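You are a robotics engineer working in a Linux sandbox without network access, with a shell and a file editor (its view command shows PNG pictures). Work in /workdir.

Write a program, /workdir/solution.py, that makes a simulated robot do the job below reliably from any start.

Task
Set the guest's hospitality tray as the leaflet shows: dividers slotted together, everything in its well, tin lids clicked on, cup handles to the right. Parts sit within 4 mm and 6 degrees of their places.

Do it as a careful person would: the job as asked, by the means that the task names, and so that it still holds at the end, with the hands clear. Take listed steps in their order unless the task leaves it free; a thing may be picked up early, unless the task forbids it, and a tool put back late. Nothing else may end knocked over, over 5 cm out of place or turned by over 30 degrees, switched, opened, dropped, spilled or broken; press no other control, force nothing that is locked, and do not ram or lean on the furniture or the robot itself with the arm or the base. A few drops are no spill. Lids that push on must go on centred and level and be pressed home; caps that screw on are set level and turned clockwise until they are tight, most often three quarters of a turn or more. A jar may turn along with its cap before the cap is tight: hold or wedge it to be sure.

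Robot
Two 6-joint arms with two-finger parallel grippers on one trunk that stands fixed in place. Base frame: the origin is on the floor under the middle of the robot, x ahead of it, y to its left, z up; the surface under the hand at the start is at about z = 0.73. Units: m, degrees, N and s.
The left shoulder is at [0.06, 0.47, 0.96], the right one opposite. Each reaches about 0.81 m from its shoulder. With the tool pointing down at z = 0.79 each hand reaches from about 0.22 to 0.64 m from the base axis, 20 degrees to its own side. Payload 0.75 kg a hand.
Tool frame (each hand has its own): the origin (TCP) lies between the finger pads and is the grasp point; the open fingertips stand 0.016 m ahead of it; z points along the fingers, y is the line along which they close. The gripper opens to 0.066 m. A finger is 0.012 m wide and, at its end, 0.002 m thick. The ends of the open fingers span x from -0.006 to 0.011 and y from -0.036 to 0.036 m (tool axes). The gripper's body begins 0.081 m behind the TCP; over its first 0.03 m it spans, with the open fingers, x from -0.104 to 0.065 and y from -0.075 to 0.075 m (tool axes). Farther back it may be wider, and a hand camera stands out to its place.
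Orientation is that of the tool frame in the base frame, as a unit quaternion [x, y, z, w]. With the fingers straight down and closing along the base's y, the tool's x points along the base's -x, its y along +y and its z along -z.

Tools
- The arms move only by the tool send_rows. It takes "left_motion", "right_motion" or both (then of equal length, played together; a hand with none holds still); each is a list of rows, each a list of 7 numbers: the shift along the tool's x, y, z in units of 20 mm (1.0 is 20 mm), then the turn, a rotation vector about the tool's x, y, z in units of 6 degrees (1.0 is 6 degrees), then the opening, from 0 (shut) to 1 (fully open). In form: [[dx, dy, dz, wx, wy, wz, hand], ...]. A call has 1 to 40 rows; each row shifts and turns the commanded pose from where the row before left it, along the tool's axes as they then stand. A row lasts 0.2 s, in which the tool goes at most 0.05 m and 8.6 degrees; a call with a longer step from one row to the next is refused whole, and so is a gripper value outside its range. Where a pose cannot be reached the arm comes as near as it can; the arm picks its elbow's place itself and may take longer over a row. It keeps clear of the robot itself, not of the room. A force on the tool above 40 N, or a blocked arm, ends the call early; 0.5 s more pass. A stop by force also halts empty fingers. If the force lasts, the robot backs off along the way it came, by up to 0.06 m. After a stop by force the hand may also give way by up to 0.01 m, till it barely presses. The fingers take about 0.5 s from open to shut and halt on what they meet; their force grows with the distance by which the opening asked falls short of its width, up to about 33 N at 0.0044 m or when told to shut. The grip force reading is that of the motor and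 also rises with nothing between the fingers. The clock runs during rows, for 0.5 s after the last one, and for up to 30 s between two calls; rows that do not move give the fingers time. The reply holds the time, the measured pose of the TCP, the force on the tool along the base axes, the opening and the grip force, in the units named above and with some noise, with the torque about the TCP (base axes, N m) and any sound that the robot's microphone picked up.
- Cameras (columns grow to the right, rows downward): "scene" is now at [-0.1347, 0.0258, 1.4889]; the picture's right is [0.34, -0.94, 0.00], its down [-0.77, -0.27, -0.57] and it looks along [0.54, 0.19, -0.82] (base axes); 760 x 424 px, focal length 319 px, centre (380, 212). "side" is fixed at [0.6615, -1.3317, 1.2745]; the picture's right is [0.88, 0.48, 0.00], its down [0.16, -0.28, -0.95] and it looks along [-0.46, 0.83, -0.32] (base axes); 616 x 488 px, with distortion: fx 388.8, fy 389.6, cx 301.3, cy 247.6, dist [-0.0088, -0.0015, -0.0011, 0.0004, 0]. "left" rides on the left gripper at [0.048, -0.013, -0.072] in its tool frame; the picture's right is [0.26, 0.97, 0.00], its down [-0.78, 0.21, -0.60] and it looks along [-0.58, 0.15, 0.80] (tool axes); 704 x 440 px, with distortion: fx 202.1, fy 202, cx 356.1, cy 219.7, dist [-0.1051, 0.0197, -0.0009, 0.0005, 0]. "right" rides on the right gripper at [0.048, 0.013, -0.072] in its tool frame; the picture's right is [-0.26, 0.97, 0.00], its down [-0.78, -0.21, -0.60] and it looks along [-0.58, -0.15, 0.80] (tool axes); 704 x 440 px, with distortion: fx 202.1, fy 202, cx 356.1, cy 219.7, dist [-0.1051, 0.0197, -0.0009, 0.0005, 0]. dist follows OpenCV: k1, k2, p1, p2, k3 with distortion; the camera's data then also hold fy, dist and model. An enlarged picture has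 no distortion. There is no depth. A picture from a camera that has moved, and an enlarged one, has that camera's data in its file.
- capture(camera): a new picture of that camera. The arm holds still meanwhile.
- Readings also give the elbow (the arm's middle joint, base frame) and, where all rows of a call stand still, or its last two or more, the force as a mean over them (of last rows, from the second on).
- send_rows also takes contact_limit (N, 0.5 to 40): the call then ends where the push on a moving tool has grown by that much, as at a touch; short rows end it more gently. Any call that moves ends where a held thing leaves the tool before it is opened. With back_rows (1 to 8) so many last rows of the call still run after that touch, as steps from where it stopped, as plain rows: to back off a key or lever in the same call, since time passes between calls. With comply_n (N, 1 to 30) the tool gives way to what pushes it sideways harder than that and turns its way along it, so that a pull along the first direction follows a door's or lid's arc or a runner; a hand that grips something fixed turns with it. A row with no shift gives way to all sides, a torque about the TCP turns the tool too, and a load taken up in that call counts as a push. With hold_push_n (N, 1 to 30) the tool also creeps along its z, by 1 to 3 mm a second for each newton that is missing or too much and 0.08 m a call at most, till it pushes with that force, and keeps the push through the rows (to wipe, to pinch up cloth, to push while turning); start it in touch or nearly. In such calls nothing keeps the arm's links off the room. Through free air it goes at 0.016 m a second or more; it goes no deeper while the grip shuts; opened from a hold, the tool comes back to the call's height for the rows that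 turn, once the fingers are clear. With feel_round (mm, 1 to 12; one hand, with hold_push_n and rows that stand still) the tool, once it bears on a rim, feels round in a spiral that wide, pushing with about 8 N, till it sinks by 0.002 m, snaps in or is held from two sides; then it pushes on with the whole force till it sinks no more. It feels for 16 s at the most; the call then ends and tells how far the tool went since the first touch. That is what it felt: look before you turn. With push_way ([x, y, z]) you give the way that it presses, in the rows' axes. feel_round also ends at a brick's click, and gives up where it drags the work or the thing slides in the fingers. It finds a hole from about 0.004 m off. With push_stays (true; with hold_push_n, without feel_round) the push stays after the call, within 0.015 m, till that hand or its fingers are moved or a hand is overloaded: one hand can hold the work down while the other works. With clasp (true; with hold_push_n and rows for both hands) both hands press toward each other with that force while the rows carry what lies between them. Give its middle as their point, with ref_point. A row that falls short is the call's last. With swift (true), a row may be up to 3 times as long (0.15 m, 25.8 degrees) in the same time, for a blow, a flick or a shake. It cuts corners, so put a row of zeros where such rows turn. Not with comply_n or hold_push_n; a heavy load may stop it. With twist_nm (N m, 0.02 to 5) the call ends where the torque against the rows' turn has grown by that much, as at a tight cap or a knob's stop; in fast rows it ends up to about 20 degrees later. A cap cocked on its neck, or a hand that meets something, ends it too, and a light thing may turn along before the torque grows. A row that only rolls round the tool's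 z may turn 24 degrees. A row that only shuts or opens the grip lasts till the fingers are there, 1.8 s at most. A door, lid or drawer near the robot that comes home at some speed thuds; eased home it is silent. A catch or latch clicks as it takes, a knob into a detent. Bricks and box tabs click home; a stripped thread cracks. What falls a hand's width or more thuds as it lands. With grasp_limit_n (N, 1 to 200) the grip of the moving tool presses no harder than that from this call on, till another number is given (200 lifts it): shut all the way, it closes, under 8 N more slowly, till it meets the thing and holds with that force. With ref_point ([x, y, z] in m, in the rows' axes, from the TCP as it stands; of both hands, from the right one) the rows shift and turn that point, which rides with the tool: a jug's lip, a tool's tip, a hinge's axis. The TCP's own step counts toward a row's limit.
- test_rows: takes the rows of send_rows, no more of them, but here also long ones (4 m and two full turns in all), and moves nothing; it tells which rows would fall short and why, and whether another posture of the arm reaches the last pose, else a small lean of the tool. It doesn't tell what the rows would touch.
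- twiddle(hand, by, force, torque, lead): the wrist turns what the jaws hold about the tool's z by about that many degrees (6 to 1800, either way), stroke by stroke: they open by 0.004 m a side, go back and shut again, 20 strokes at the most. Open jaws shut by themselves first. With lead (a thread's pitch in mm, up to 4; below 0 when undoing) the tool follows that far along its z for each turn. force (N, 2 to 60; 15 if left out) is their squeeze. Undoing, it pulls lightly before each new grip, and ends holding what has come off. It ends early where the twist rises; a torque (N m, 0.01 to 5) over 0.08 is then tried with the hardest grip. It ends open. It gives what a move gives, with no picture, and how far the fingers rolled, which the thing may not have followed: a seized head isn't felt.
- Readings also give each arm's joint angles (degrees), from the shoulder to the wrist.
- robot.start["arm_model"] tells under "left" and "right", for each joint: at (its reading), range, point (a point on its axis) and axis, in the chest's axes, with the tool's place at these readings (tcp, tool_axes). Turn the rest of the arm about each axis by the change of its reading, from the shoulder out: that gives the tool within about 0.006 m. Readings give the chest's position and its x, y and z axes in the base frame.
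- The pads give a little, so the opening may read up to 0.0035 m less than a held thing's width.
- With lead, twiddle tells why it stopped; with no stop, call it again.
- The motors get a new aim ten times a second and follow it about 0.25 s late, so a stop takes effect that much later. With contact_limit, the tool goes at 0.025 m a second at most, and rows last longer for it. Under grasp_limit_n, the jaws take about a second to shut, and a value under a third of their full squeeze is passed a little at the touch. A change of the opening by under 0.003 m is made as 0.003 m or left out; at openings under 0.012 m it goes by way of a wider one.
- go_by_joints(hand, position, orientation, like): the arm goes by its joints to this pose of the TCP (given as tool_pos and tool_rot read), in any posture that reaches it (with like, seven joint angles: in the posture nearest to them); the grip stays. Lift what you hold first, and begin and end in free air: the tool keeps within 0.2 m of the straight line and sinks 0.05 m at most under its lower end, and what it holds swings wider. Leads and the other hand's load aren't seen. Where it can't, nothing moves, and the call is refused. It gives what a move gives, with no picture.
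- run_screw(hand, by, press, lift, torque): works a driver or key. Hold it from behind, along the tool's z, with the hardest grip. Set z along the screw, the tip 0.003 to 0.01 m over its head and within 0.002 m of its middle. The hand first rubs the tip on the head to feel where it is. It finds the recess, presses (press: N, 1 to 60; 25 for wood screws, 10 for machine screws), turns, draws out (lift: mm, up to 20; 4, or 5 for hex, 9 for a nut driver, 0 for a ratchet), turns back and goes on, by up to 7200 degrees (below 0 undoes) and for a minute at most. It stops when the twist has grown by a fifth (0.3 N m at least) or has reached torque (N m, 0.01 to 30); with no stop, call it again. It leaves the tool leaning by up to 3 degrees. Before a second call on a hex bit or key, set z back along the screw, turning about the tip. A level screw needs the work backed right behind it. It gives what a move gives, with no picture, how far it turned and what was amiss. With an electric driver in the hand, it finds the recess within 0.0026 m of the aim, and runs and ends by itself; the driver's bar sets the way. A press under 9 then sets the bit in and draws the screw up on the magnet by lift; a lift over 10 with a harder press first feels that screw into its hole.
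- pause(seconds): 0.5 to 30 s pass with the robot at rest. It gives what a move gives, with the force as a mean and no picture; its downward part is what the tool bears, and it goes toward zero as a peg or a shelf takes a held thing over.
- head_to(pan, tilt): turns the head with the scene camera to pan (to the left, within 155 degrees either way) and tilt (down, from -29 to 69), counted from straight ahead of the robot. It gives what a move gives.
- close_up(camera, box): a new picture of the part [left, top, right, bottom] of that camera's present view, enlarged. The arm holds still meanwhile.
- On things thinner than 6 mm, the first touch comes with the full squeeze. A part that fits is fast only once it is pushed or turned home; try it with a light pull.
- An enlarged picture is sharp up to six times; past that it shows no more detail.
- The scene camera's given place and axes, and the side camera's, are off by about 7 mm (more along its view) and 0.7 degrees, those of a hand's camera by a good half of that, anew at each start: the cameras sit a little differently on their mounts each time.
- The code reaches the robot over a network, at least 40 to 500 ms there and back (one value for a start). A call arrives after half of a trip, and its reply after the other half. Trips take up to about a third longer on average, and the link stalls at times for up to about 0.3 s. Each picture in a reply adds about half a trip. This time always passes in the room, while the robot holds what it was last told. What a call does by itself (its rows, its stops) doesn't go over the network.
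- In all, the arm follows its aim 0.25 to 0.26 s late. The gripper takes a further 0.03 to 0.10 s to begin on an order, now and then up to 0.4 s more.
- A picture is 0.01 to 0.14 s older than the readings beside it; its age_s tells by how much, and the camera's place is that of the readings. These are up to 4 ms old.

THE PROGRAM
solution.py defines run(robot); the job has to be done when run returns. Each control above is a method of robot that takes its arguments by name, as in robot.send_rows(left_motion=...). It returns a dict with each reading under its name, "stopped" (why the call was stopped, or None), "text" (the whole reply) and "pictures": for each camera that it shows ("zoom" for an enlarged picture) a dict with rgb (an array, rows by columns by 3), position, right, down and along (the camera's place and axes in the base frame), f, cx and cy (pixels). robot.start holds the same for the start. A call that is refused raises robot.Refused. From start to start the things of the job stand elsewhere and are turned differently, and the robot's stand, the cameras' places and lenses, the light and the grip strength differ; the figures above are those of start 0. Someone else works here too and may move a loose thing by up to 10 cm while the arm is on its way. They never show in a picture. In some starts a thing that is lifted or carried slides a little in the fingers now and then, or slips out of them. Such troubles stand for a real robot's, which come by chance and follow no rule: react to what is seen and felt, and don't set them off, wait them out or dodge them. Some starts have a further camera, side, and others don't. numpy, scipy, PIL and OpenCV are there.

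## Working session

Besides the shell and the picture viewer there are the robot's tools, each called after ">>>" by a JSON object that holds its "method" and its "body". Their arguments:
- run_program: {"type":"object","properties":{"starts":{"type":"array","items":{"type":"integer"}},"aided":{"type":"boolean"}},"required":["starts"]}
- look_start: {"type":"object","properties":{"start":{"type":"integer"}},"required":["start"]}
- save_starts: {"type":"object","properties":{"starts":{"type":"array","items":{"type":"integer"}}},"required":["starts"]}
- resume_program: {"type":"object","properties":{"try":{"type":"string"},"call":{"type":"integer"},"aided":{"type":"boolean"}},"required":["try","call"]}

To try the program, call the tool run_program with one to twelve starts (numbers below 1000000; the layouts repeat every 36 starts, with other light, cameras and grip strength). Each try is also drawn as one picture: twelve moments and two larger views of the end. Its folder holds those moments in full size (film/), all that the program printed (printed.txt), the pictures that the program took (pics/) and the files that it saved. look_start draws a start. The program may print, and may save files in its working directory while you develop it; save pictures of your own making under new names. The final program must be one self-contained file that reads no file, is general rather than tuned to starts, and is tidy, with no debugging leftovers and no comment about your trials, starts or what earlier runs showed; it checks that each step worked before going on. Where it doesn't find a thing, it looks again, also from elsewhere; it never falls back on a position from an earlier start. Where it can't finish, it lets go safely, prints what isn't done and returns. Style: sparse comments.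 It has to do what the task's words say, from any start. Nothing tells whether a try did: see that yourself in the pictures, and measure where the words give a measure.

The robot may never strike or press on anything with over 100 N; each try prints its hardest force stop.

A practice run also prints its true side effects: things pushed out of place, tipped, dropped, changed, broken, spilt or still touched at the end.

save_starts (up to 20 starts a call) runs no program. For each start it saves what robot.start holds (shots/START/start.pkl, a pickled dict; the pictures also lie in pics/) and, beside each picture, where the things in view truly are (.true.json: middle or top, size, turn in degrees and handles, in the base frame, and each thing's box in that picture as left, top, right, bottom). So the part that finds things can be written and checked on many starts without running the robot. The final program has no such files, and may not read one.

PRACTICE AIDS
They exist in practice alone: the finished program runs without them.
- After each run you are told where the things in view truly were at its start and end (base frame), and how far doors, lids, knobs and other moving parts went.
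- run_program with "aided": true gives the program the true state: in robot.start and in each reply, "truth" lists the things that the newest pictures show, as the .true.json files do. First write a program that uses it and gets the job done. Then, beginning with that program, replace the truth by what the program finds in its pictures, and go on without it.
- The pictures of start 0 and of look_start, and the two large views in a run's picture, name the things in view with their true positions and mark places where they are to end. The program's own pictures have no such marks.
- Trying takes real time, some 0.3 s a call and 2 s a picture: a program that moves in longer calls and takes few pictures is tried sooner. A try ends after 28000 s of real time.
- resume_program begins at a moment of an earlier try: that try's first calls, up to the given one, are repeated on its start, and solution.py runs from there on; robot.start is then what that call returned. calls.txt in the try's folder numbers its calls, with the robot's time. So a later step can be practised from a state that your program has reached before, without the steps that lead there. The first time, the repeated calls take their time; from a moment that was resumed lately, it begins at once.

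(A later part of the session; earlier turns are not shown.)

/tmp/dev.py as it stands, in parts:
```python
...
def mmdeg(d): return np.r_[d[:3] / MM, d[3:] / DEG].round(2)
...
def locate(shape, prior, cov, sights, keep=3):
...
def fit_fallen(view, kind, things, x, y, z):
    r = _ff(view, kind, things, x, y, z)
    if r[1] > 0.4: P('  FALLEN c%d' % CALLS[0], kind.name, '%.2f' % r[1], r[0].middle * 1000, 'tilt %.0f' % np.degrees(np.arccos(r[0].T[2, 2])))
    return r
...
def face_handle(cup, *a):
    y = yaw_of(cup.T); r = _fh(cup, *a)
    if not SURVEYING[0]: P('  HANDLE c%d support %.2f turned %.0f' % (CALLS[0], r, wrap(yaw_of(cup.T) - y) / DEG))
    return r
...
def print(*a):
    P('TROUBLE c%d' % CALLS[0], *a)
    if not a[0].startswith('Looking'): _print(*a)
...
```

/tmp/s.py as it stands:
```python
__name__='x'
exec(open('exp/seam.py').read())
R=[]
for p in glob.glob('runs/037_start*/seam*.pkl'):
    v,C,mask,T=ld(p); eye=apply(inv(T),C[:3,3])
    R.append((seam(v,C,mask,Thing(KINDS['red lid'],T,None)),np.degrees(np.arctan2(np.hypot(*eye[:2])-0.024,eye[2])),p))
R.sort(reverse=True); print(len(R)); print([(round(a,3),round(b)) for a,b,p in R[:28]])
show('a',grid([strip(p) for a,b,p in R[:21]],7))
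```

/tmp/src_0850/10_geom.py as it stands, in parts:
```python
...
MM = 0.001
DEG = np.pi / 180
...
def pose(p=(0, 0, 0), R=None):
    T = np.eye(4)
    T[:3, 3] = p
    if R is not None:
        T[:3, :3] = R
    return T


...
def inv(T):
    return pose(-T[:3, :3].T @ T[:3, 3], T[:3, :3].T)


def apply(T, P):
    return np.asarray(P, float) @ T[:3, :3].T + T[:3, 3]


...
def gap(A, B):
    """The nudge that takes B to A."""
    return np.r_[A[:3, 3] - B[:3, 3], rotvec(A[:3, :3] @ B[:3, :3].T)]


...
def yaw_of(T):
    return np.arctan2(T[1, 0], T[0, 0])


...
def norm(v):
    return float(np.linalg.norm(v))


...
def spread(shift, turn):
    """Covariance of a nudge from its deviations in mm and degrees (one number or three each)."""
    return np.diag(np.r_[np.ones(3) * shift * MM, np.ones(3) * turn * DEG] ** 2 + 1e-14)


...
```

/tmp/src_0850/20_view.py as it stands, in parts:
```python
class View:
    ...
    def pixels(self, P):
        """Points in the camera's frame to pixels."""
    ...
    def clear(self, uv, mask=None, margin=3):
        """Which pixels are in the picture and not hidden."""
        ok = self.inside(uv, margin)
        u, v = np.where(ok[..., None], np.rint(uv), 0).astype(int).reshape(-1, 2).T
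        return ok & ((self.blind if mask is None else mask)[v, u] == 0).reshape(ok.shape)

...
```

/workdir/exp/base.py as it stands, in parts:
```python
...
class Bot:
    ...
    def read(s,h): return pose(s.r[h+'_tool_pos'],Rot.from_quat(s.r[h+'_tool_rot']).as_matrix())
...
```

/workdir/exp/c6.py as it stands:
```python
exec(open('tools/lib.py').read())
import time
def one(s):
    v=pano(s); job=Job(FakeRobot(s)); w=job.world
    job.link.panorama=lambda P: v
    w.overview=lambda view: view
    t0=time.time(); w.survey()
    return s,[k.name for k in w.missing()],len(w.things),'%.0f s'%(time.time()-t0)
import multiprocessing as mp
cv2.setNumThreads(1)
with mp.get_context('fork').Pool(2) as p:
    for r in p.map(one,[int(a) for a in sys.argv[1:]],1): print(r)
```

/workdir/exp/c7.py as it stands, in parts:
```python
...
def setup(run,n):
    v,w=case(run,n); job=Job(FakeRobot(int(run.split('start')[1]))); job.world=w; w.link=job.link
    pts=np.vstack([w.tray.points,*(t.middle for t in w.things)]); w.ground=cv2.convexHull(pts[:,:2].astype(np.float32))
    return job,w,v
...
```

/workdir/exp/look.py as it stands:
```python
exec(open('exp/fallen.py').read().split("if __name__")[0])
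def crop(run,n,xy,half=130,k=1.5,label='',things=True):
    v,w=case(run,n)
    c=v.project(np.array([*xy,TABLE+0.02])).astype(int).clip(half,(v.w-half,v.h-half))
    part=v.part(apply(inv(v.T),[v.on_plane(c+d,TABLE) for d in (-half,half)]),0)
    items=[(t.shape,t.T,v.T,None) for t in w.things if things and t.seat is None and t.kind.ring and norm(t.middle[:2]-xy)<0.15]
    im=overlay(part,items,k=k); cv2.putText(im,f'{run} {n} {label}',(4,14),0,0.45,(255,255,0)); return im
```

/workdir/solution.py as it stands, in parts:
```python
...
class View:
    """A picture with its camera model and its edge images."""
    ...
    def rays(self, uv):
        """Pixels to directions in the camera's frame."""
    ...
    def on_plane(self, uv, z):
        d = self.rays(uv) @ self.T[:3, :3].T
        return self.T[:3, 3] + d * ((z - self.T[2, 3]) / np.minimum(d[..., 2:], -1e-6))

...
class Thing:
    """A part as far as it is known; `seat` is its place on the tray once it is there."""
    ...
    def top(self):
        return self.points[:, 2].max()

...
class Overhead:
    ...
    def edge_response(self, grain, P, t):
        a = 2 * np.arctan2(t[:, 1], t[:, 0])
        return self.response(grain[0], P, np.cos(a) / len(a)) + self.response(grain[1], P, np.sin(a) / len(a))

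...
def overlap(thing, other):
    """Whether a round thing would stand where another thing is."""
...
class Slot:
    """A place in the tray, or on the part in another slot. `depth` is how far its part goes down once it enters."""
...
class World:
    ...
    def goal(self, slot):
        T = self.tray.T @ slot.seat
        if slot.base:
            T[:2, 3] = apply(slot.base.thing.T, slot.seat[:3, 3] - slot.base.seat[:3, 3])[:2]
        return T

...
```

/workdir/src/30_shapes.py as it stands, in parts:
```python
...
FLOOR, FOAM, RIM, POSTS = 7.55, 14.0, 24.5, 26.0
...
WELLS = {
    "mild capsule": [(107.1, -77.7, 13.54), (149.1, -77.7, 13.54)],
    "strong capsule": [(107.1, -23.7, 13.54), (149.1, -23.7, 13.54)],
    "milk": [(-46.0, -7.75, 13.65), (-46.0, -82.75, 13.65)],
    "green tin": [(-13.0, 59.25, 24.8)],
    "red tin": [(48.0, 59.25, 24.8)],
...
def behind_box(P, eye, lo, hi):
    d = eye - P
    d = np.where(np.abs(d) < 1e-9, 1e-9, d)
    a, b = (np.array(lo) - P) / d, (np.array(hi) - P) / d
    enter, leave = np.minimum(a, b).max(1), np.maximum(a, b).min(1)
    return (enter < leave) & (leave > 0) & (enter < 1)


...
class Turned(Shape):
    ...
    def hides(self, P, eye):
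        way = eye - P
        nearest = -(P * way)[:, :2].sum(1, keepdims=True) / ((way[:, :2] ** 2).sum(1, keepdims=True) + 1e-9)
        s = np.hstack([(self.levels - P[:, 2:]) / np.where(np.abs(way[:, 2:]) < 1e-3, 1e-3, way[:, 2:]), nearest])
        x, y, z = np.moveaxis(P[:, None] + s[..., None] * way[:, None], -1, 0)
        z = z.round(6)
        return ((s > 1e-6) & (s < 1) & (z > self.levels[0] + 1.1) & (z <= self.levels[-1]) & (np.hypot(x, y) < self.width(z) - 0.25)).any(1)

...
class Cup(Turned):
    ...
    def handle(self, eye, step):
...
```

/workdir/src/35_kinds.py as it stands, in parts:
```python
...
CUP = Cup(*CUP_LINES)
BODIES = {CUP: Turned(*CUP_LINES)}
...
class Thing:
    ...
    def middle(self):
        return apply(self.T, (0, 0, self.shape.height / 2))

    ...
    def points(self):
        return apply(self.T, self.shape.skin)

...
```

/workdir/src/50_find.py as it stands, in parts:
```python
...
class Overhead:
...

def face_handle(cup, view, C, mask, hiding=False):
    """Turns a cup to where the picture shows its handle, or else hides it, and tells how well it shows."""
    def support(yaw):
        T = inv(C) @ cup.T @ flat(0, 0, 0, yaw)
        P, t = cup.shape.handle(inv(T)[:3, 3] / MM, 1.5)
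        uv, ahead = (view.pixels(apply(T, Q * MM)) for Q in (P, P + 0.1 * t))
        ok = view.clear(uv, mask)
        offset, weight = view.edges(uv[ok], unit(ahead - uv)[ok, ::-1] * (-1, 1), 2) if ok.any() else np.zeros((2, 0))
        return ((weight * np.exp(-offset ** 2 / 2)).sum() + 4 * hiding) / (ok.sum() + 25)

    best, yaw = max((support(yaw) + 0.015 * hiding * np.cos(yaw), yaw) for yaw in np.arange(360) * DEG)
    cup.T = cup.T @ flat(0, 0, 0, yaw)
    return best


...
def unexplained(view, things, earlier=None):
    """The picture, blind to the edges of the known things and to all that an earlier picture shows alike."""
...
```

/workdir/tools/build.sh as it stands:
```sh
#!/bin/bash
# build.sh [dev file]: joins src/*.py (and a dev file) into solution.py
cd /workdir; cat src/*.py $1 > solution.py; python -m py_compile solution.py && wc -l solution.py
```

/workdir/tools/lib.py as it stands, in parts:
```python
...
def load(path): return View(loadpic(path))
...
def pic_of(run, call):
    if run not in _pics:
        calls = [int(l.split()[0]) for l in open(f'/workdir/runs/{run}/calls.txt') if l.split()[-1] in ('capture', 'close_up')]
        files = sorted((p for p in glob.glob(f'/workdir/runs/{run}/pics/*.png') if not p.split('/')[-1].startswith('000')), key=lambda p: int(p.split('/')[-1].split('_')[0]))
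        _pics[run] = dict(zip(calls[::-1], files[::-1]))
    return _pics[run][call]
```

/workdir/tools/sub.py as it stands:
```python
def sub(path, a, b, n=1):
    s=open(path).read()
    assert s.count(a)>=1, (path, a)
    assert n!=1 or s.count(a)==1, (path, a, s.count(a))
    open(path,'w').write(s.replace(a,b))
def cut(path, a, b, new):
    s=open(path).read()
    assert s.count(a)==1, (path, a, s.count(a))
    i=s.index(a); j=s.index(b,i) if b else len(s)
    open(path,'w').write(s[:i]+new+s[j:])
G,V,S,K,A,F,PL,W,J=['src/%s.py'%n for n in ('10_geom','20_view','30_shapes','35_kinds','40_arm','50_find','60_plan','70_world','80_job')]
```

View /workdir/view/a.png

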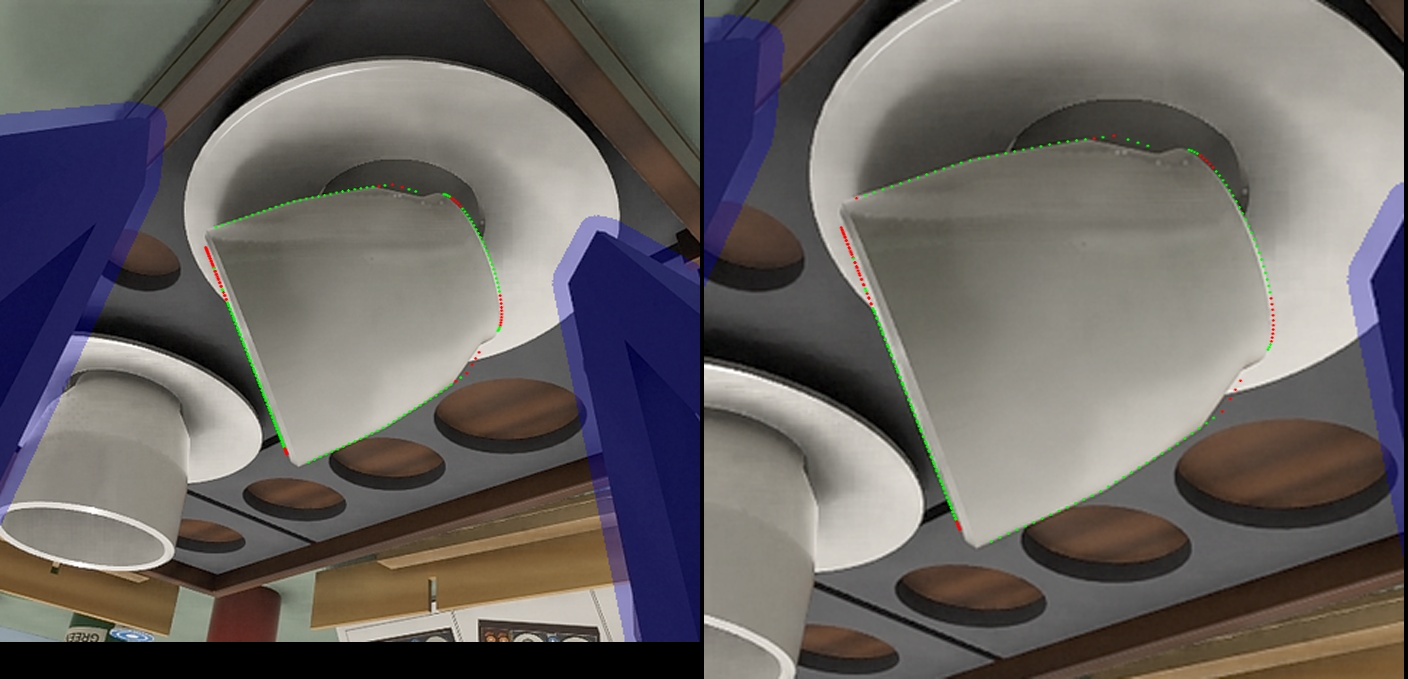

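```bash
cd /workdir; cat > /tmp/e.py <<'E'
exec(open('tools/sub.py').read())
sub(F,'''        P, t = cup.shape.handle(inv(T)[:3, 3] / MM, 1.5)
        uv, ahead = (view.pixels(apply(T, Q * MM)) for Q in (P, P + 0.1 * t))
        ok = view.clear(uv, mask)
''','''        eye = inv(T)[:3, 3] / MM
        P, t = cup.shape.handle(eye, 1.5)
        uv, ahead = (view.pixels(apply(T, Q * MM)) for Q in (P, P + 0.1 * t))
        ok = view.clear(uv, mask) & ~(hiding & cup.shape.hides(P - (3, 0, 0), eye))
''')
E
cat > exp/c11.py <<'E'
exec(open('exp/c7.py').read().split("if __name__")[0])
for run,n,c in (('045_start6',287,293),('044_start21',255,262)):
    job,w,v=setup(run,n)
    t=[t for t in w.things if t.kind.name=='cup' and t.fallen][0]
    view=load(pic_of(run,c)); body=BODIES[CUP]
    best=None
    for d in np.array([(x,y,z) for x in (-12,0,12) for y in (-12,0,12) for z in (-10,0,10)])*MM:
        f=locate(body,pose(d)@t.T,spread(8,3),[(view,view.T,None)]); f=locate(body,f.T,spread(2,2),[(view,view.T,None)])
        if best is None or f.match>best.match: best=f
    t.T=best.T; T0=t.T.copy(); s=face_handle(t,view,view.T,view.blind,True)
    print(run,'body %.2f support %.2f turn %.0f'%(best.match,s,norm(gap(t.T,T0)[3:])/DEG))
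E
tools/build.sh; python exp/c11.py; python /tmp/e.py; tools/build.sh; python exp/c11.py; python exp/c9.py
```

```text
2587 solution.py
045_start6 body 0.75 support 0.37 turn 29
044_start21 body 0.93 support 0.36 turn 27
2588 solution.py
045_start6 body 0.75 support 0.18 turn 32
044_start21 body 0.93 support 0.20 turn 31
True [  6.42   0.67 -25.96  55.73  27.45   9.76] 5 s
True [-1.53  9.47 10.54 52.9  12.3  32.48] 4 s
```

```bash
cd /workdir; cat > /tmp/e.py <<'E'
exec(open('tools/sub.py').read())
sub(F,'''        return ((weight * np.exp(-offset ** 2 / 2)).sum() + 4 * hiding) / (ok.sum() + 25)
''','''        return max((weight * np.exp(-offset ** 2 / 2)).sum(), 4 * hiding) / (ok.sum() + 25)
''')
E
python /tmp/e.py; tools/build.sh; python exp/c11.py; python exp/c9.py; grep -n "face_handle(trial, \*sight, True)" -B22 -A14 src/50_find.py
```

```text
2588 solution.py
045_start6 body 0.75 support 0.17 turn 0
044_start21 body 0.93 support 0.17 turn 0
True [  6.25   1.21 -24.95  83.68  22.6   18.81] 5 s
True [-1.53  9.47 10.54 52.9  12.3  32.48] 4 s
308-        trial.cov = about_middle @ (spread(1.5, 6) + np.outer(along, along) * 0.012 ** 2) @ about_middle.T
309-        trial.T = locate(shape, trial.T, trial.cov, [sight], 2).T
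310-        possible = trial.T[2, 2] > steepest - 0.1 and apply(trial.T, shape.skin)[:, 2].min() > TABLE - 0.015
311-        inside, around = coloured(kind, trial.T, *sight)
312-        due = 0.18 if shape is BOTTLE else 0.4 if shape.height > 0.05 else 0.62
313-        rating = possible * all_round(shape, trial.T, *sight) * min(1, inside / due)
314-        return rating * (1 + min(inside, 1.5 * due) - around * (shape is not BOTTLE)), rating, trial, sight
315-
316-    def look_alikes(trial):
317-        axis, sight = trial.T[:3, 2], unit(trial.middle - eye)
318-        for way, slide in ((a * axis - b * sight * (axis @ sight), c) for a, b in ((1, 0), (1, 2), (-1, 0), (-1, -2)) for c in (-0.08, 0, 0.08)):
319-            R = rot(unit(np.cross(UP, way)) * np.arccos(np.clip(way[2], -1, 1)))
320-            yield Thing(kind, pose(trial.middle + way * shape.height * (slide - 0.5), R), None)
321-
322-    tried = []
323-    for _, trial in sorted(peaks, key=lambda peak: -peak[0]):
324-        if len(tried) < 24 and not any(norm(trial.middle - t.middle) < 0.008 and trial.T[:3, 2] @ t.T[:3, 2] > 0.95 for t in tried):
325-            tried.append(trial)
326-    fits = sorted(map(fitted, tried), key=lambda fit: -fit[0])
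327-    fits += [fitted(trial) for fit in fits[:2] if fit[1] > 0.25 for trial in look_alikes(fit[2])]
328-    _, rating, trial, sight = max(fits, key=lambda fit: fit[0], default=(0, 0.0, None, None))
329-    if trial and trial.shape is CUP:
330:        face_handle(trial, *sight, True)
331-    return trial, rating
332-
333-
334-def fit_board(view, kind, things, x, y, z, decoys=()):
335-    """A divider that lies or stands near (x, y), and how well it shows. Its slot tells which way round it is."""
336-    shape, eye, best, half = kind.shape, view.T[:3, 3], (None, 0.4), kind.shape.radius / MM
337-    rest = blind_to(view, [*decoys, *(thing.points for thing in things if thing.kind.name in HOLDERS)])
338-    top = Overhead(rest, z + 0.006, 2 * MM, np.array([x, y]) + np.array([[-0.36], [0.36]]))
339-    pale = np.minimum(top.rgb.max(-1) / np.percentile(view.rgb[::4, ::4], 70), 1) ** 3
340-    stencil = np.vstack([patch(-half, half, -12, 12, 1)] + [patch(s * (half + 14) - 10, s * (half + 14) + 10, -10, 10, -0.2) for s in (-1, 1)])
341-    for *at, yaw in stencil_peaks(top, woody(top.rgb) * pale, stencil, np.arange(0, 180, 2) * DEG, 3):
342-        middle, way = towards(np.array([[*at, z + 0.006]]), eye, z + 0.016)[0], turn_z(yaw)
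343-        for turn, pitch, roll in ((a, b / shape.size, c * DEG) for a in (0, np.pi) for b in (0, 0.028, -0.028) for c in (90, -90, 0)):
344-            R = way @ rot((0, pitch, 0)) @ rot((0, 0, turn)) @ rot((roll, 0, 0))
```

View /workdir/view/a.png

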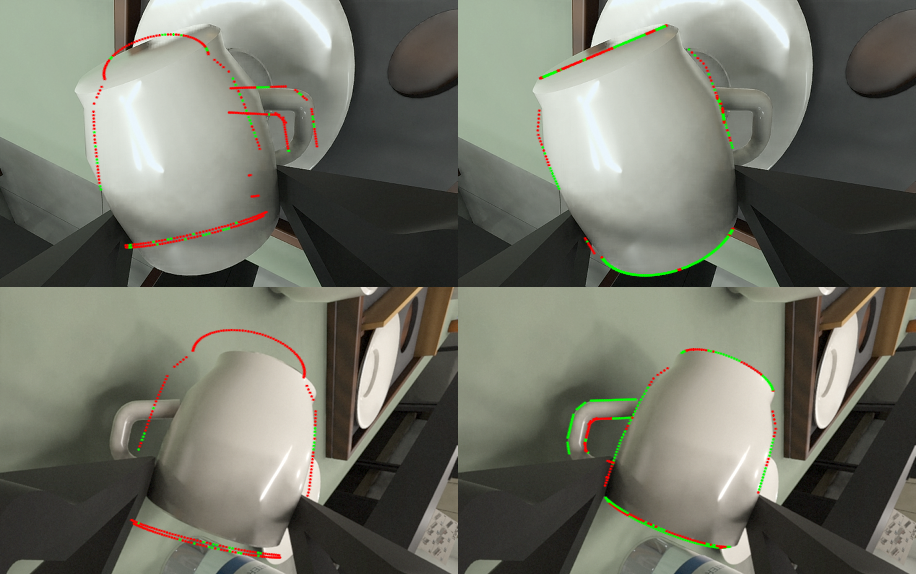

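```bash
cd /workdir; cat > /tmp/e.py <<'E'
exec(open('tools/sub.py').read())
sub(F,'''        return max((weight * np.exp(-offset ** 2 / 2)).sum(), 4 * hiding) / (ok.sum() + 25)
''','''        shown = (weight * np.exp(-offset ** 2 / 2)).sum()
        return (4 + shown * (shown > 5) if hiding else shown) / (ok.sum() + 25)
''')
E
python /tmp/e.py; tools/build.sh; python exp/c11.py; python exp/c9.py; (time python exp/fallen2.py) 2>&1 | tail -32 | cut -c1-150
```

```text
2589 solution.py
045_start6 body 0.75 support 0.17 turn 0
044_start21 body 0.93 support 0.20 turn 51
True [  6.42   0.67 -25.96  55.73  27.45   9.76] 5 s
True [-1.53  9.47 10.54 52.9  12.3  32.48] 4 s
039_start1 strong capsule [(376, -278, 0.63)] 5 s [ 371. -277.  760.] tilt 115
039_start1 saucer [(370, -12, 0.94)] 10 s [364. -11. 754.] tilt 7
039_start20 milk [(413, -45, 0.59), (655, 144, 0.21), (371, -250, 0.15), (587, -87, 0.13)] 13 s [415. -46. 755.] tilt 83
039_start20 sugar bowl [(596, 429, 0.84)] 6 s [610. 446. 760.] tilt 75
039_start20 saucer [(414, 267, 0.76)] 8 s [442. 300. 750.] tilt 22
039_start30 green tin [(641, -146, 0.55), (592, -141, 0.54), (612, -186, 0.57), (620, -101, 0.55)] 27 s [ 602. -138.  781.] tilt 57
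039_start7 saucer [(476, 234, 0.49), (504, 274, 0.49), (436, 262, 0.49), (431, 213, 0.5)] 29 s [456. 252. 742.] tilt 0
039_start30 cup [(509, 144, 0.76)] 7 s [523. 142. 754.] tilt 86
039_start30 bottle [(683, 194, 0.73)] 11 s [695. 192. 754.] tilt 91
039_start20 cup [(428, 174, 0.67), (587, 376, 0.39), (384, 198, 0.7), (468, 202, 0.69)] 25 s [430. 181. 757.] tilt 85
039_start7 milk [(448, -254, 0.63), (377, -248, 0.06), (524, -240, 0.07), (594, -126, 0.09)] 14 s [ 448. -251.  759.] tilt 86
039_start7 sugar bowl [(426, -63, 0.81)] 7 s [426. -66. 765.] tilt 79
039_start30 strong capsule [(420, -198, 0.81)] 5 s [ 416. -194.  762.] tilt 47
036_start43 cup [(440, 104, 0.89)] 7 s [440. 112. 781.] tilt 10
036_start42 saucer [(300, 201, 0.94)] 9 s [313. 180. 745.] tilt 9
036_start45 saucer [(306, 83, 0.93)] 10 s [299.  65. 756.] tilt 11
039_start20 green lid [(511, -17, 0.03), (560, 52, 0.03), (515, -14, 0.04)] 11 s none
039_start30 red lid [(494, -129, 0.51), (500, -128, 0.3), (550, -134, 0.3)] 11 s [ 487. -127.  802.] tilt 10
042_start11 sugar bowl [(450, -66, 0.8)] 6 s [446. -64. 768.] tilt 79
042_start11 cup [(346, 178, 0.22), (323, 49, 0.28), (446, 308, 0.8)] 15 s [462. 314. 751.] tilt 86
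042_start11 bottle [(460, 92, 0.66), (470, -17, 0.6), (509, 93, 0.64)] 30 s [457.  48. 768.] tilt 83
042_start13 bottle [(709, 178, 0.42), (563, 165, 0.66), (564, 215, 0.59)] 32 s [574. 165. 789.] tilt 65
042_start10 bottle [(611, 259, 0.8)] 11 s [626. 262. 753.] tilt 91
042_start13 cup [(314, -12, 0.8)] 7 s [309. -18. 774.] tilt 63
042_start13 cup [(325, -18, 0.68), (311, -20, 0.67), (342, 19, 0.67), (340, -60, 0.78)] 15 s [321. -28. 772.] tilt 63

real	2m58.833s
user	5m46.860s
sys	0m0.806s
```

```bash
cd /workdir; cat > /tmp/e.py <<'E'
exec(open('tools/sub.py').read())
sub(F,'''def face_handle(cup, view, C, mask, hiding=False):
    """Turns a cup to where the picture shows its handle, or else hides it, and tells how well it shows."""
''','''def face_handle(cup, view, C, mask, hiding=False, trust=0.06):
    """Turns a cup to where the picture shows its handle, and tells how well it shows.

    Where the handle may be hiding behind the cup, a turn has to outweigh the trust in the present one."""
''')
sub(F,'''support(yaw) + 0.015 * hiding * np.cos(yaw), yaw) for yaw in np.arange(360) * DEG)''','''support(yaw) - trust * hiding * abs(yaw), yaw) for yaw in np.arange(-180, 180) * DEG)''')
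sub(F,'''        face_handle(trial, *sight, True)
''','''        face_handle(trial, *sight, True, 0.003)
''')
E
python /tmp/e.py; tools/build.sh; python exp/c11.py; python exp/c9.py; cat > exp/c12.py <<'E'
exec(open('exp/c7.py').read().split("if __name__")[0])
for run,n in (('045_start6',287),('044_start21',255),('045_start13',307),('045_start11',187),('045_start11',235)):
    job,w,v=setup(run,n)
    t=[t for t in w.things if t.kind.name=='cup' and t.fallen][0]
    others=[o for o in w.things if o is not t]
    f,r=fit_fallen(unexplained(v,others),t.kind,others,*t.middle[:2],t.points[:,2].min())
    print(run,n,'%.2f'%r,'heading was %.0f now %.0f'%(yaw_of(t.T)/DEG,yaw_of(f.T)/DEG),mmdeg(gap(f.T,t.T)))
E
python exp/c12.py
```

```text
2591 solution.py
045_start6 body 0.75 support 0.16 turn 0
044_start21 body 0.93 support 0.16 turn 0
True [  6.42   0.67 -25.96  55.73  27.45   9.76] 5 s
True [-1.53  9.47 10.54 52.9  12.3  32.48] 5 s
045_start6 287 0.80 heading was -51 now -51 [ 0.59 -0.07 -0.95 -0.1   0.09 -0.12]
044_start21 255 0.82 heading was -46 now -46 [ 0.   -0.    0.   -0.01 -0.02  0.01]
045_start13 307 0.86 heading was -52 now -51 [ 0.04  0.   -0.01 -0.17 -0.24  0.13]
045_start11 187 0.77 heading was -41 now -41 [ 0.45  0.35 -1.17  0.36  0.52 -0.07]
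045_start11 235 0.76 heading was -54 now -54 [ 0.   -0.02  0.01  0.06 -0.01  0.02]
```

```bash
cd /workdir; tools/build.sh; grep -n "#" solution.py | cut -c1-170; grep -n "print(" solution.py; python - <<'E'
import ast,re,collections
s=open('/workdir/solution.py').read(); t=ast.parse(s)
words=collections.Counter(re.findall(r'\w+',s))
for n in ast.walk(t):
    if isinstance(n,(ast.FunctionDef,ast.ClassDef)) and words[n.name]<2: print('unused',n.name)
    if isinstance(n,ast.Name) and isinstance(n.ctx,ast.Store) and words[n.id]<2: print('unused name',n.id)
    if isinstance(n,ast.Attribute) and isinstance(n.ctx,ast.Store) and words[n.attr]<2: print('unused attr',n.attr)
    if isinstance(n,ast.FunctionDef):
        names=[x.id for x in ast.walk(n) if isinstance(x,ast.Name) and isinstance(x.ctx,ast.Load)]
        for a in n.args.args:
            if a.arg not in names and a.arg not in('self',): print('arg unused',n.name,a.arg)
        for x in ast.walk(n):
            if isinstance(x,ast.Name) and isinstance(x.ctx,ast.Store) and x.id not in names and x.id!='_': print('local unused',n.name,x.id)
print(max(map(len,s.splitlines())), sum(len(l)>150 for l in s.splitlines()))
E
sed -n 1,40p solution.py
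```

```text
2591 solution.py
315:        # Neighbouring edge points share their errors, so many of them count for less than their number.
333:# Shapes give the edges that an eye would see. Their measures are in mm, each in its own frame with z up from its foot.
468:            # Seen from near by, a rounded edge is sharp only where it is the outline.
553:        # Edges across the length are few, so they are sampled more closely.
811:    # Unknowns: joint offsets, sag, the world's shift, the hand's shift on the wrist, and an error that holds only nearby.
1683:        # A tin's lid that is home shows no lower edge.
1685:        # A part that is less high above its seat than this has gone in.
1884:            # The tray lies level on the table, which tells how the camera truly sits.
1982:    # Getting about
2045:    # Choosing
2172:    # Looking
2271:    # Handling
2358:        # A bottle that is held by its body cannot swing into its well; it slides in when it is let go.
2482:    # The whole job
2563:            print(f"Looking again: {trouble}.")
2591:    print("Not done: " + ", ".join(undone) if undone else "The tray is set.")
unused run
unused on_plane
arg unused edges eye
arg unused edges eye
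arg unused edges step
arg unused rim kind
arg unused rim grip
162 6
import contextlib
import copy

import cv2
import numpy as np
from scipy.linalg import block_diag
from scipy.spatial.transform import Rotation

MM = 0.001
DEG = np.pi / 180
UP = np.array([0.0, 0.0, 1.0])
TABLE = 0.73
MIDDLE = np.array([0.45, 0.0, TABLE])
SPAN = 0.066


def pose(p=(0, 0, 0), R=None):
    T = np.eye(4)
    T[:3, 3] = p
    if R is not None:
        T[:3, :3] = R
    return T


def rot(v):
    return cv2.Rodrigues(np.asarray(v, float))[0]


def rotvec(R):
    return Rotation.from_matrix(R).as_rotvec()


def flat(x, y, z, yaw=0.0):
    return pose((x, y, z), rot((0, 0, yaw)))


def inv(T):
    return pose(-T[:3, :3].T @ T[:3, 3], T[:3, :3].T)
```

```bash
cd /workdir; sed -n 1,94p src/70_world.py; sed -n 160,290p src/70_world.py
```

```text
class Slot:
    """A place in the tray, or on the part in another slot. `depth` is how far its part goes down once it enters."""

    def __init__(self, name, x, y, z, depth, yaw=0.0, base=None):
        self.kind, self.seat, self.depth = KINDS[name], flat(x * MM, y * MM, z * MM, yaw), depth * MM
        self.base, self.thing, self.on_tray, self.tries, self.turns = base, None, z > 1, 0, turns(self.kind.round)
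        self.needs_press = bool(base) and self.kind.shape is LID
        # A tin's lid that is home shows no lower edge.
        self.hides = self.on_tray * (2.5 if self.needs_press else FOAM - FLOOR if name in HOLDERS else depth) * MM
        # A part that is less high above its seat than this has gone in.
        self.entered = 0.004 if self.needs_press else max(0.0025, (self.kind.round and name != "bottle") * self.hides - 0.0015)

    def holds(self, T):
        """Whether a part at T, in the tray's frame, sits here."""
        miss = gap(T, self.seat)
        return norm(miss[:2]) < 3.2 * MM and miss[2] < 2.6 * MM and tilt_of(T) < 4 * DEG and (self.kind.round or abs(miss[5]) < 4 * DEG)


def leaflet_order():
    slots = [Slot("long divider", 0, CROSSING[1], FLOOR, POSTS - FLOOR), Slot("short divider", CROSSING[0], 0, FLOOR, 34, 90 * DEG)]
    for name in ("strong capsule", "mild capsule"):
        slots += [Slot(name, x, y, FOAM, BLOCK[1][2] - FOAM) for x, y, _ in WELLS[name]]

    def wells(*names):
        return [Slot(name, x, y, FLOOR, FOAM - FLOOR) for name in names for x, y, _ in WELLS[name]]

    def on(base, name, z, depth):
        return Slot(name, *base.seat[:2, 3] / MM, FLOOR + z, depth, base=base)

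    green, red, bowl = jars = wells("green tin", "red tin", "sugar bowl")
    lids = [on(green, "green lid", 50.5, 9.5), on(red, "red lid", 50.5, 9.5), on(bowl, "sugar lid", 39.4, 6.3)]
    saucers = wells("saucer")
    return slots + wells("milk") + jars + lids + saucers + [on(saucer, "cup", 7.7, 4) for saucer in saucers] + wells("bottle")


class World:
    """What is known of the things, and the looking that keeps it true."""

    def __init__(self, link):
        self.link, self.slots = link, leaflet_order()
        self.things, self.lost, self.phantoms, self.fixtures = [], [], [], {}
        self.tray, self.head, self.first, self.ground = None, None, None, None

    def obstacles(self, *without):
        held = [arm.held for arm in self.link.arms]
        return Obstacles([t for t in self.things if t not in without and t not in held], self.fixtures.values())

    def holders(self, but=None):
        return [apply(T, corners(lo, hi)) for name, (T, lo, hi) in self.fixtures.items() if name in HOLDERS and name != but]

    def goal(self, slot):
        T = self.tray.T @ slot.seat
        if slot.base:
            T[:2, 3] = apply(slot.base.thing.T, slot.seat[:3, 3] - slot.base.seat[:3, 3])[:2]
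        return T

    def forget(self, thing):
        self.things.remove(thing)
        self.lost.append(thing)
        for slot in self.slots:
            if slot.thing is thing:
                slot.thing = None

    def join(self, lid, slot):
        """Makes one thing of a tin and the lid that has clicked onto it."""
        base, tin = slot.base, slot.base.thing
        tin.kind = base.kind = KINDS["shut " + tin.kind.name]
        tin.shape, tin.T, tin.cov = tin.kind.shape, lid.T @ inv(slot.seat) @ base.seat, lid.cov + spread(0.5, 0.2)
        tin.seat, base.thing, base.tries = inv(self.tray.T) @ tin.T, None, 0
        self.things.remove(lid)
        self.slots.remove(slot)
        return tin, base

    def gapes(self, lid, view):
        return seam(*self.sights(lid, [view], view.T, lid.cov)[0], lid) > 0.13

    def spare(self, kind):
        """The things of a kind that are not yet in their slots."""
        return [t for t in self.things if t.kind is kind and all(slot.thing is not t for slot in self.slots)]

    def follow_tray(self):
        for thing in self.things:
            if thing.seat is not None:
                thing.T = self.tray.T @ thing.seat

    def sights(self, thing, views, C, cov):
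        margin = min(0.05, 0.004 + 3 * np.sqrt(np.diag(cov)[:3].max()) + 2 * thing.shape.size * np.sqrt(np.diag(cov)[3:5].max()))
        others = in_front(self.things, thing, C[:3, 3])
        return [masked(view, C, thing.shape, thing.T, others, margin) for view in views]

    def observe(self, arm, thing, views, least=0.5):
        """Fits a standing thing in a hand's pictures; what differs from the forecast corrects both the thing and the arm."""
    def overview(self, view):
        """A picture of the head's camera, with the arms marked as blind."""
        view.T = view.told if self.head is None else self.head
        for arm in self.link.arms:
            for hull in arm_hulls(arm):
                view.cover(view.blind, apply(inv(view.T), hull))
        return view

    def loose(self):
        held = [arm.held for arm in self.link.arms]
        return [t for t in self.things if t is not self.tray and t.seat is None and t not in held]

    def check(self, view, thing, shift, turn=1, wide=False):
        """Fits a thing near where it is thought to be."""
        sight = masked(view, view.T, thing.shape, thing.T, in_front(self.things, thing, view.T[:3, 3]))
        shape, cov = thing.shape.sunk_to(thing.hidden), spread(np.array([shift, shift, shift / 2]), np.array([0.3, 0.3, turn]))
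        return locate(shape, thing.T, cov, [sight]) if wide else refine(shape, thing.T, thing.T, cov, [sight], (3, 2))

    def hidden_from(self, view, thing):
        """Whether a picture shows too little of a thing's place to tell if it is there."""
        return self.behind_leaflet(view, thing) or self.check(view, thing, 2).shown < 0.15 * view.f[0] * thing.shape.size

    def behind_leaflet(self, view, thing):
        return any(behind_box(apply(inv(T) @ thing.T, thing.shape.skin), apply(inv(T), view.T[:3, 3]), lo - 0.01, hi + 0.01).any()
                   for name, (T, lo, hi) in self.fixtures.items() if name == "leaflet")

    def glance(self, arm):
        """A loose thing that, as the head or a hand sees, no longer stands where it was."""
        def gone(fit):
            return fit.shown >= 18 and fit.match < 0.42

        scene = View(self.link.call("capture", camera="scene")["pictures"]["scene"])
        doubtful = [thing for thing in self.loose() if thing.kind.ring and not thing.fallen]
        for view, closer in ((self.overview(scene), lambda P: self.overview(self.link.panorama(P))), (arm.picture(), arm.enlarged)):
            for thing in [t for t in doubtful if not self.behind_leaflet(view, t) and -unit(t.middle - view.T[:3, 3])[2] > 0.3]:
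                fit = self.check(view, thing, 2)
                if gone(fit):
                    fit = self.check(closer(thing.points), thing, 3, 8, True)
                    if gone(fit):
                        return thing
                if fit.good(0.55, 12):
                    doubtful.remove(thing)

    def survey(self):
        """Finds the tray and the loose things with the head's camera. The arms have to be out of the way."""
        (x0, y0), (x1, y1) = AREA
        view = self.overview(self.link.panorama(np.array([(x, y, z) for y in (y0, y1) for x, z in ((x0 + 0.03, TABLE), (x1, TABLE + 0.15))])))
        fit = find_tray(view, self.things)
        if fit is None or not fit.good(0.5, 300):
            raise Trouble("the tray is not to be seen")
        if self.head is None:
            # The tray lies level on the table, which tells how the camera truly sits.
            level = pose(view.T[:3, 3], flat(0, 0, 0, yaw_of(fit.T))[:3, :3] @ fit.T[:3, :3].T) @ pose(-view.T[:3, 3])
            level = raised(level, TABLE - (level @ fit.T)[2, 3])
            self.head = view.T = level @ view.T
            fit.T = level @ fit.T
            self.tray = Thing(KINDS["tray"], fit.T, None)
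        self.tray.T, self.tray.cov = flat(*fit.T[:2, 3], TABLE, yaw_of(fit.T)), spread(np.array([0.4, 0.4, 0.1]), np.array([0.03, 0.03, 0.08]))
        loose = self.loose()
        self.things = [self.tray] + [t for t in self.things if t is not self.tray and t not in loose]
        self.follow_tray()
        if "leaflet" not in self.fixtures:
            T = find_leaflet(view)
            if T is not None:
                T = flat(*T[:2, 3], TABLE, yaw_of(T)) @ pose(R=rot((0, 24 * DEG, 0)))
                self.fixtures["leaflet"] = T, np.array([0, -Sheet.half, 0]), np.array([0.12, Sheet.half, Sheet.height])
        self.find(view, AREA)
        self.find_seated(view)
        for thing in loose:
            if thing.kind in self.missing() and not any(t.kind is thing.kind and norm(t.middle - thing.middle) < 0.01 for t in self.things):
                (self.things if self.hidden_from(view, thing) else self.lost).append(thing)
        self.first = self.first or view
        self.find_lost(view, AREA, self.first)
        for slot in self.slots:
            if slot.thing and not any(top.base is slot and top.thing for top in self.slots):
                fit = self.check(view, slot.thing, 1.5, 6)
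                moved = gap(fit.T, slot.thing.T)
                if fit.shown >= 40 and not (fit.good(0.42) and norm(moved[:3]) < 3 * MM and (slot.kind.round or abs(moved[5]) < 4 * DEG)):
                    slot.thing = None
        if self.ground is None:
            self.take_stock()

    def find(self, view, area):
        """Adds the missing things that a picture shows."""
        self.things += find_round(view, [kind for kind in self.missing() if kind.ring], self.things, area)
        for kind in self.missing():
            divider = kind.name in HOLDERS and find_divider(kind, blind_to(view, self.holders(kind.name)), self.things)
            if divider:
                self.things.append(divider)
                x, y, z = np.array(HOLDERS[kind.name]) * MM
                self.fixtures.setdefault(kind.name, (divider.T, np.array([-x / 2, -y / 2, -0.004]), np.array([x / 2, y / 2, z - 0.003])))

    def find_seated(self, view):
        """Adds the missing things that a picture shows in their slots, or under a thing that it shows there."""
        borne = []
        for slot in self.slots[::-1]:
            thing = Thing(slot.kind, self.tray.T @ slot.seat, spread(1.5, np.array([0.5, 0.5, 2])))
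            thing.seat, thing.hidden = slot.seat, slot.hides
            if slot.kind in self.missing() and not any(t.kind is slot.kind and norm(t.middle - thing.middle) < 0.02 for t in self.things):
                if slot in borne or self.check(view, thing, 1.5, 6).good(0.65, 40):
                    self.things.append(thing)
                    borne.append(slot.base)

    def find_lost(self, view, area, earlier=None):
        """Adds the missing things that a picture shows fallen."""
        for lost in {thing.kind: thing for thing in self.lost}.values():
            decoys = [phantom.points for phantom in self.phantoms if earlier]
            if lost.kind in self.missing() and lost.kind.ring:
                seats = [self.goal(slot)[:3, 3] for slot in self.slots if slot.kind is lost.kind and slot.base and slot.base.thing]
                self.things += filter(None, [find_fallen(blind_to(unexplained(view, self.things, earlier), decoys), lost, self.things, seats, area)])
            elif lost.kind in self.missing():
                self.things += filter(None, fit_board(view, lost.kind, self.things, *lost.middle[:2], TABLE + 0.012, decoys + self.holders())[:1])

    def take_stock(self):
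        """Notes where the table is sure to be, and that of two like wells the one farther from its parts is filled first."""
        points = np.vstack([self.tray.points, *(t.middle for t in self.things)])
        self.ground = cv2.convexHull(points[:, :2].astype(np.float32))
        for i, (a, b) in enumerate(zip(self.slots, self.slots[1:])):
            parts = [t.middle for t in self.things if t.kind is a.kind is b.kind]
            if parts:
                self.slots[i:i + 2] = sorted((a, b), key=lambda slot: -norm((self.tray.T @ slot.seat)[:3, 3] - np.mean(parts, 0)))

    def missing(self):
        kinds = [slot.kind for slot in self.slots]
        for thing in self.things:
            if thing.kind in kinds:
                kinds.remove(thing.kind)
        return kinds
```

```bash
cd /workdir; grep -n "def on_plane" -B1 -A5 src/20_view.py; grep -ln on_plane dev/* tools/* exp/* | head -3; awk 'length>150{print FILENAME": "FNR": "$0}' src/*.py
```

```text
42-
43:    def on_plane(self, uv, z):
44-        d = self.rays(uv) @ self.T[:3, :3].T
45-        return self.T[:3, 3] + d * ((z - self.T[2, 3]) / np.minimum(d[..., 2:], -1e-6))
46-
47-    def inside(self, uv, margin=2):
48-        return (uv[..., 0] >= margin) & (uv[..., 0] < self.w - 1 - margin) & (uv[..., 1] >= margin) & (uv[..., 1] < self.h - 1 - margin)
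exp/fallen.py
exp/fallen3.py
exp/look.py
src/30_shapes.py: 113:         self.crown = [(lip[0] + side * lip[2], lip[1]) for side in (-1, 1)] if lip else [c[:2] for c in circles if c[1] == circles[-1][1] and c[0] > 9]
src/30_shapes.py: 253:         a, b, c, d, e = np.array([(7.79, 0.26, 16.73), (-1.71, 0.08, 16.32), (-12.99, 3.21, -15), (12.88, 12.79, -8), (7.79, 2.39, 16.73)]) + (0, self.half, 0)
src/50_find.py: 96:             return not overlap(thing, t) and behind_box(apply(inv(t.T) @ thing.T, thing.shape.skin), apply(inv(t.T), eye), *t.shape.skin[[0, -1]]).any()
src/50_find.py: 303:         score = sum(np.sqrt(top.edge_response(grain, (P - middle)[part], (ahead - P)[part]).clip(0)) for part in (lengthwise, ~lengthwise) if part.any())
src/80_job.py: 157:         stops = [Slot(thing.kind.name, x, y, FLOOR, FOAM - FLOOR) for x, y, r in WELLS["saucer"] + WELLS["bottle"][1:] if r * MM > thing.shape.profile[0, 0] * MM]
src/80_job.py: 159:         return [stop for stop in stops if all(t is thing or t is world.tray or not overlap(Thing(thing.kind, world.goal(stop), None), t) for t in world.things)]
```

```bash
cd /workdir; cat > /tmp/e.py <<'E'
exec(open('tools/sub.py').read())
sub(V,'''    def on_plane(self, uv, z):
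        d = self.rays(uv) @ self.T[:3, :3].T
        return self.T[:3, 3] + d * ((z - self.T[2, 3]) / np.minimum(d[..., 2:], -1e-6))

''','')
sub(S,'''        self.crown = [(lip[0] + side * lip[2], lip[1]) for side in (-1, 1)] if lip else [c[:2] for c in circles if c[1] == circles[-1][1] and c[0] > 9]
''','''        topmost = [c[:2] for c in circles if c[1] == circles[-1][1] and c[0] > 9]
        self.crown = [(lip[0] + side * lip[2], lip[1]) for side in (-1, 1)] if lip else topmost
''')
sub(S,'''        a, b, c, d, e = np.array([(7.79, 0.26, 16.73), (-1.71, 0.08, 16.32), (-12.99, 3.21, -15), (12.88, 12.79, -8), (7.79, 2.39, 16.73)]) + (0, self.half, 0)
''','''        points = (7.79, 0.26, 16.73), (-1.71, 0.08, 16.32), (-12.99, 3.21, -15), (12.88, 12.79, -8), (7.79, 2.39, 16.73)
        a, b, c, d, e = np.array(points) + (0, self.half, 0)
''')
sub(F,'''            return not overlap(thing, t) and behind_box(apply(inv(t.T) @ thing.T, thing.shape.skin), apply(inv(t.T), eye), *t.shape.skin[[0, -1]]).any()
''','''            skin = apply(inv(t.T) @ thing.T, thing.shape.skin)
            return not overlap(thing, t) and behind_box(skin, apply(inv(t.T), eye), *t.shape.skin[[0, -1]]).any()
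''')
sub(F,'''        score = sum(np.sqrt(top.edge_response(grain, (P - middle)[part], (ahead - P)[part]).clip(0)) for part in (lengthwise, ~lengthwise) if part.any())
''','''        score = sum(np.sqrt(top.edge_response(grain, (P - middle)[part], (ahead - P)[part]).clip(0))
                    for part in (lengthwise, ~lengthwise) if part.any())
''')
sub(J,'''        stops = [Slot(thing.kind.name, x, y, FLOOR, FOAM - FLOOR) for x, y, r in WELLS["saucer"] + WELLS["bottle"][1:] if r * MM > thing.shape.profile[0, 0] * MM]
''','''        wells = WELLS["saucer"] + WELLS["bottle"][1:]
        stops = [Slot(thing.kind.name, x, y, FLOOR, FOAM - FLOOR) for x, y, r in wells if r > thing.shape.profile[0, 0]]
''')
sub(J,'''        return [stop for stop in stops if all(t is thing or t is world.tray or not overlap(Thing(thing.kind, world.goal(stop), None), t) for t in world.things)]
''','''        others = [t for t in world.things if t is not thing and t is not world.tray]
        return [stop for stop in stops if not any(overlap(Thing(thing.kind, world.goal(stop), None), t) for t in others)]
''')
sub(G,'''import contextlib
''','''"""Sets a hospitality tray: it fits edge models of the parts to the pictures, and fills the tray's slots in the leaflet's order."""
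import contextlib
''')
E
python /tmp/e.py; cat >> tools/lib.py <<'E'
def _on_plane(self, uv, z):
    d = self.rays(uv) @ self.T[:3, :3].T
    return self.T[:3, 3] + d * ((z - self.T[2, 3]) / np.minimum(d[..., 2:], -1e-6))
View.on_plane=_on_plane
E
grep -n "points = (7.79" -B8 -A6 src/30_shapes.py | cut -c1-150; grep -n "topmost" -B3 src/30_shapes.py | cut -c1-150; tools/build.sh; (time python exp/c6.py 0 29) 2>&1 | tail -8 | cut -c1-200; python exp/c7.py | tail -2; cp -r src /tmp/src_1135; md5sum solution.py
```

```text
246-            (19, 32, -40), (21, 33, -49), (15, 34, -56), (-17, 6, -60)]
247-    BASE = corners((-17, 6, -90), (21, 36, -50))
248-
249-    def __init__(self, opening):
250-        self.half = opening / 2 / MM
251-        self.hulls = [(np.array(part) + (0, self.half, 0)) * (1, s, 1) * MM for part in (self.BULK, self.BASE) for s in (-1, 1)]
252-
253-    def edges(self, eye, step):
254:        points = (7.79, 0.26, 16.73), (-1.71, 0.08, 16.32), (-12.99, 3.21, -15), (12.88, 12.79, -8), (7.79, 2.39, 16.73)
255-        a, b, c, d, e = np.array(points) + (0, self.half, 0)
256-        return joined([line((p + (q - p) * 0.1) * (1, s, 1), (p + (q - p) * 0.92) * (1, s, 1), norm(q - p) / n)
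257-                       for s in (-1, 1) for p, q, n in ((a, b, 12), (b, c, 24), (e, d, 24))])
110-        self.profile = np.array(profile, float)
111-        self.circles = [(*c, 0, 0)[:4] for c in circles]
112-        self.flanks, self.sunk, self.lip = flanks, sunk, lip
113:        topmost = [c[:2] for c in circles if c[1] == circles[-1][1] and c[0] > 9]
114:        self.crown = [(lip[0] + side * lip[2], lip[1]) for side in (-1, 1)] if lip else topmost
2594 solution.py
(0, [], 21, '8 s')
(29, [], 21, '8 s')

real	0m8.720s
user	0m16.847s
sys	0m0.248s
right 0.042 356 down 158 reach 58 clear [13.2156 12.843  12.5717 12.5426 12.4048] puts 23
plan 2.6 right 2.0 1 s
3c3b2dd491425c306610395cc7dcd4d9  solution.py
```

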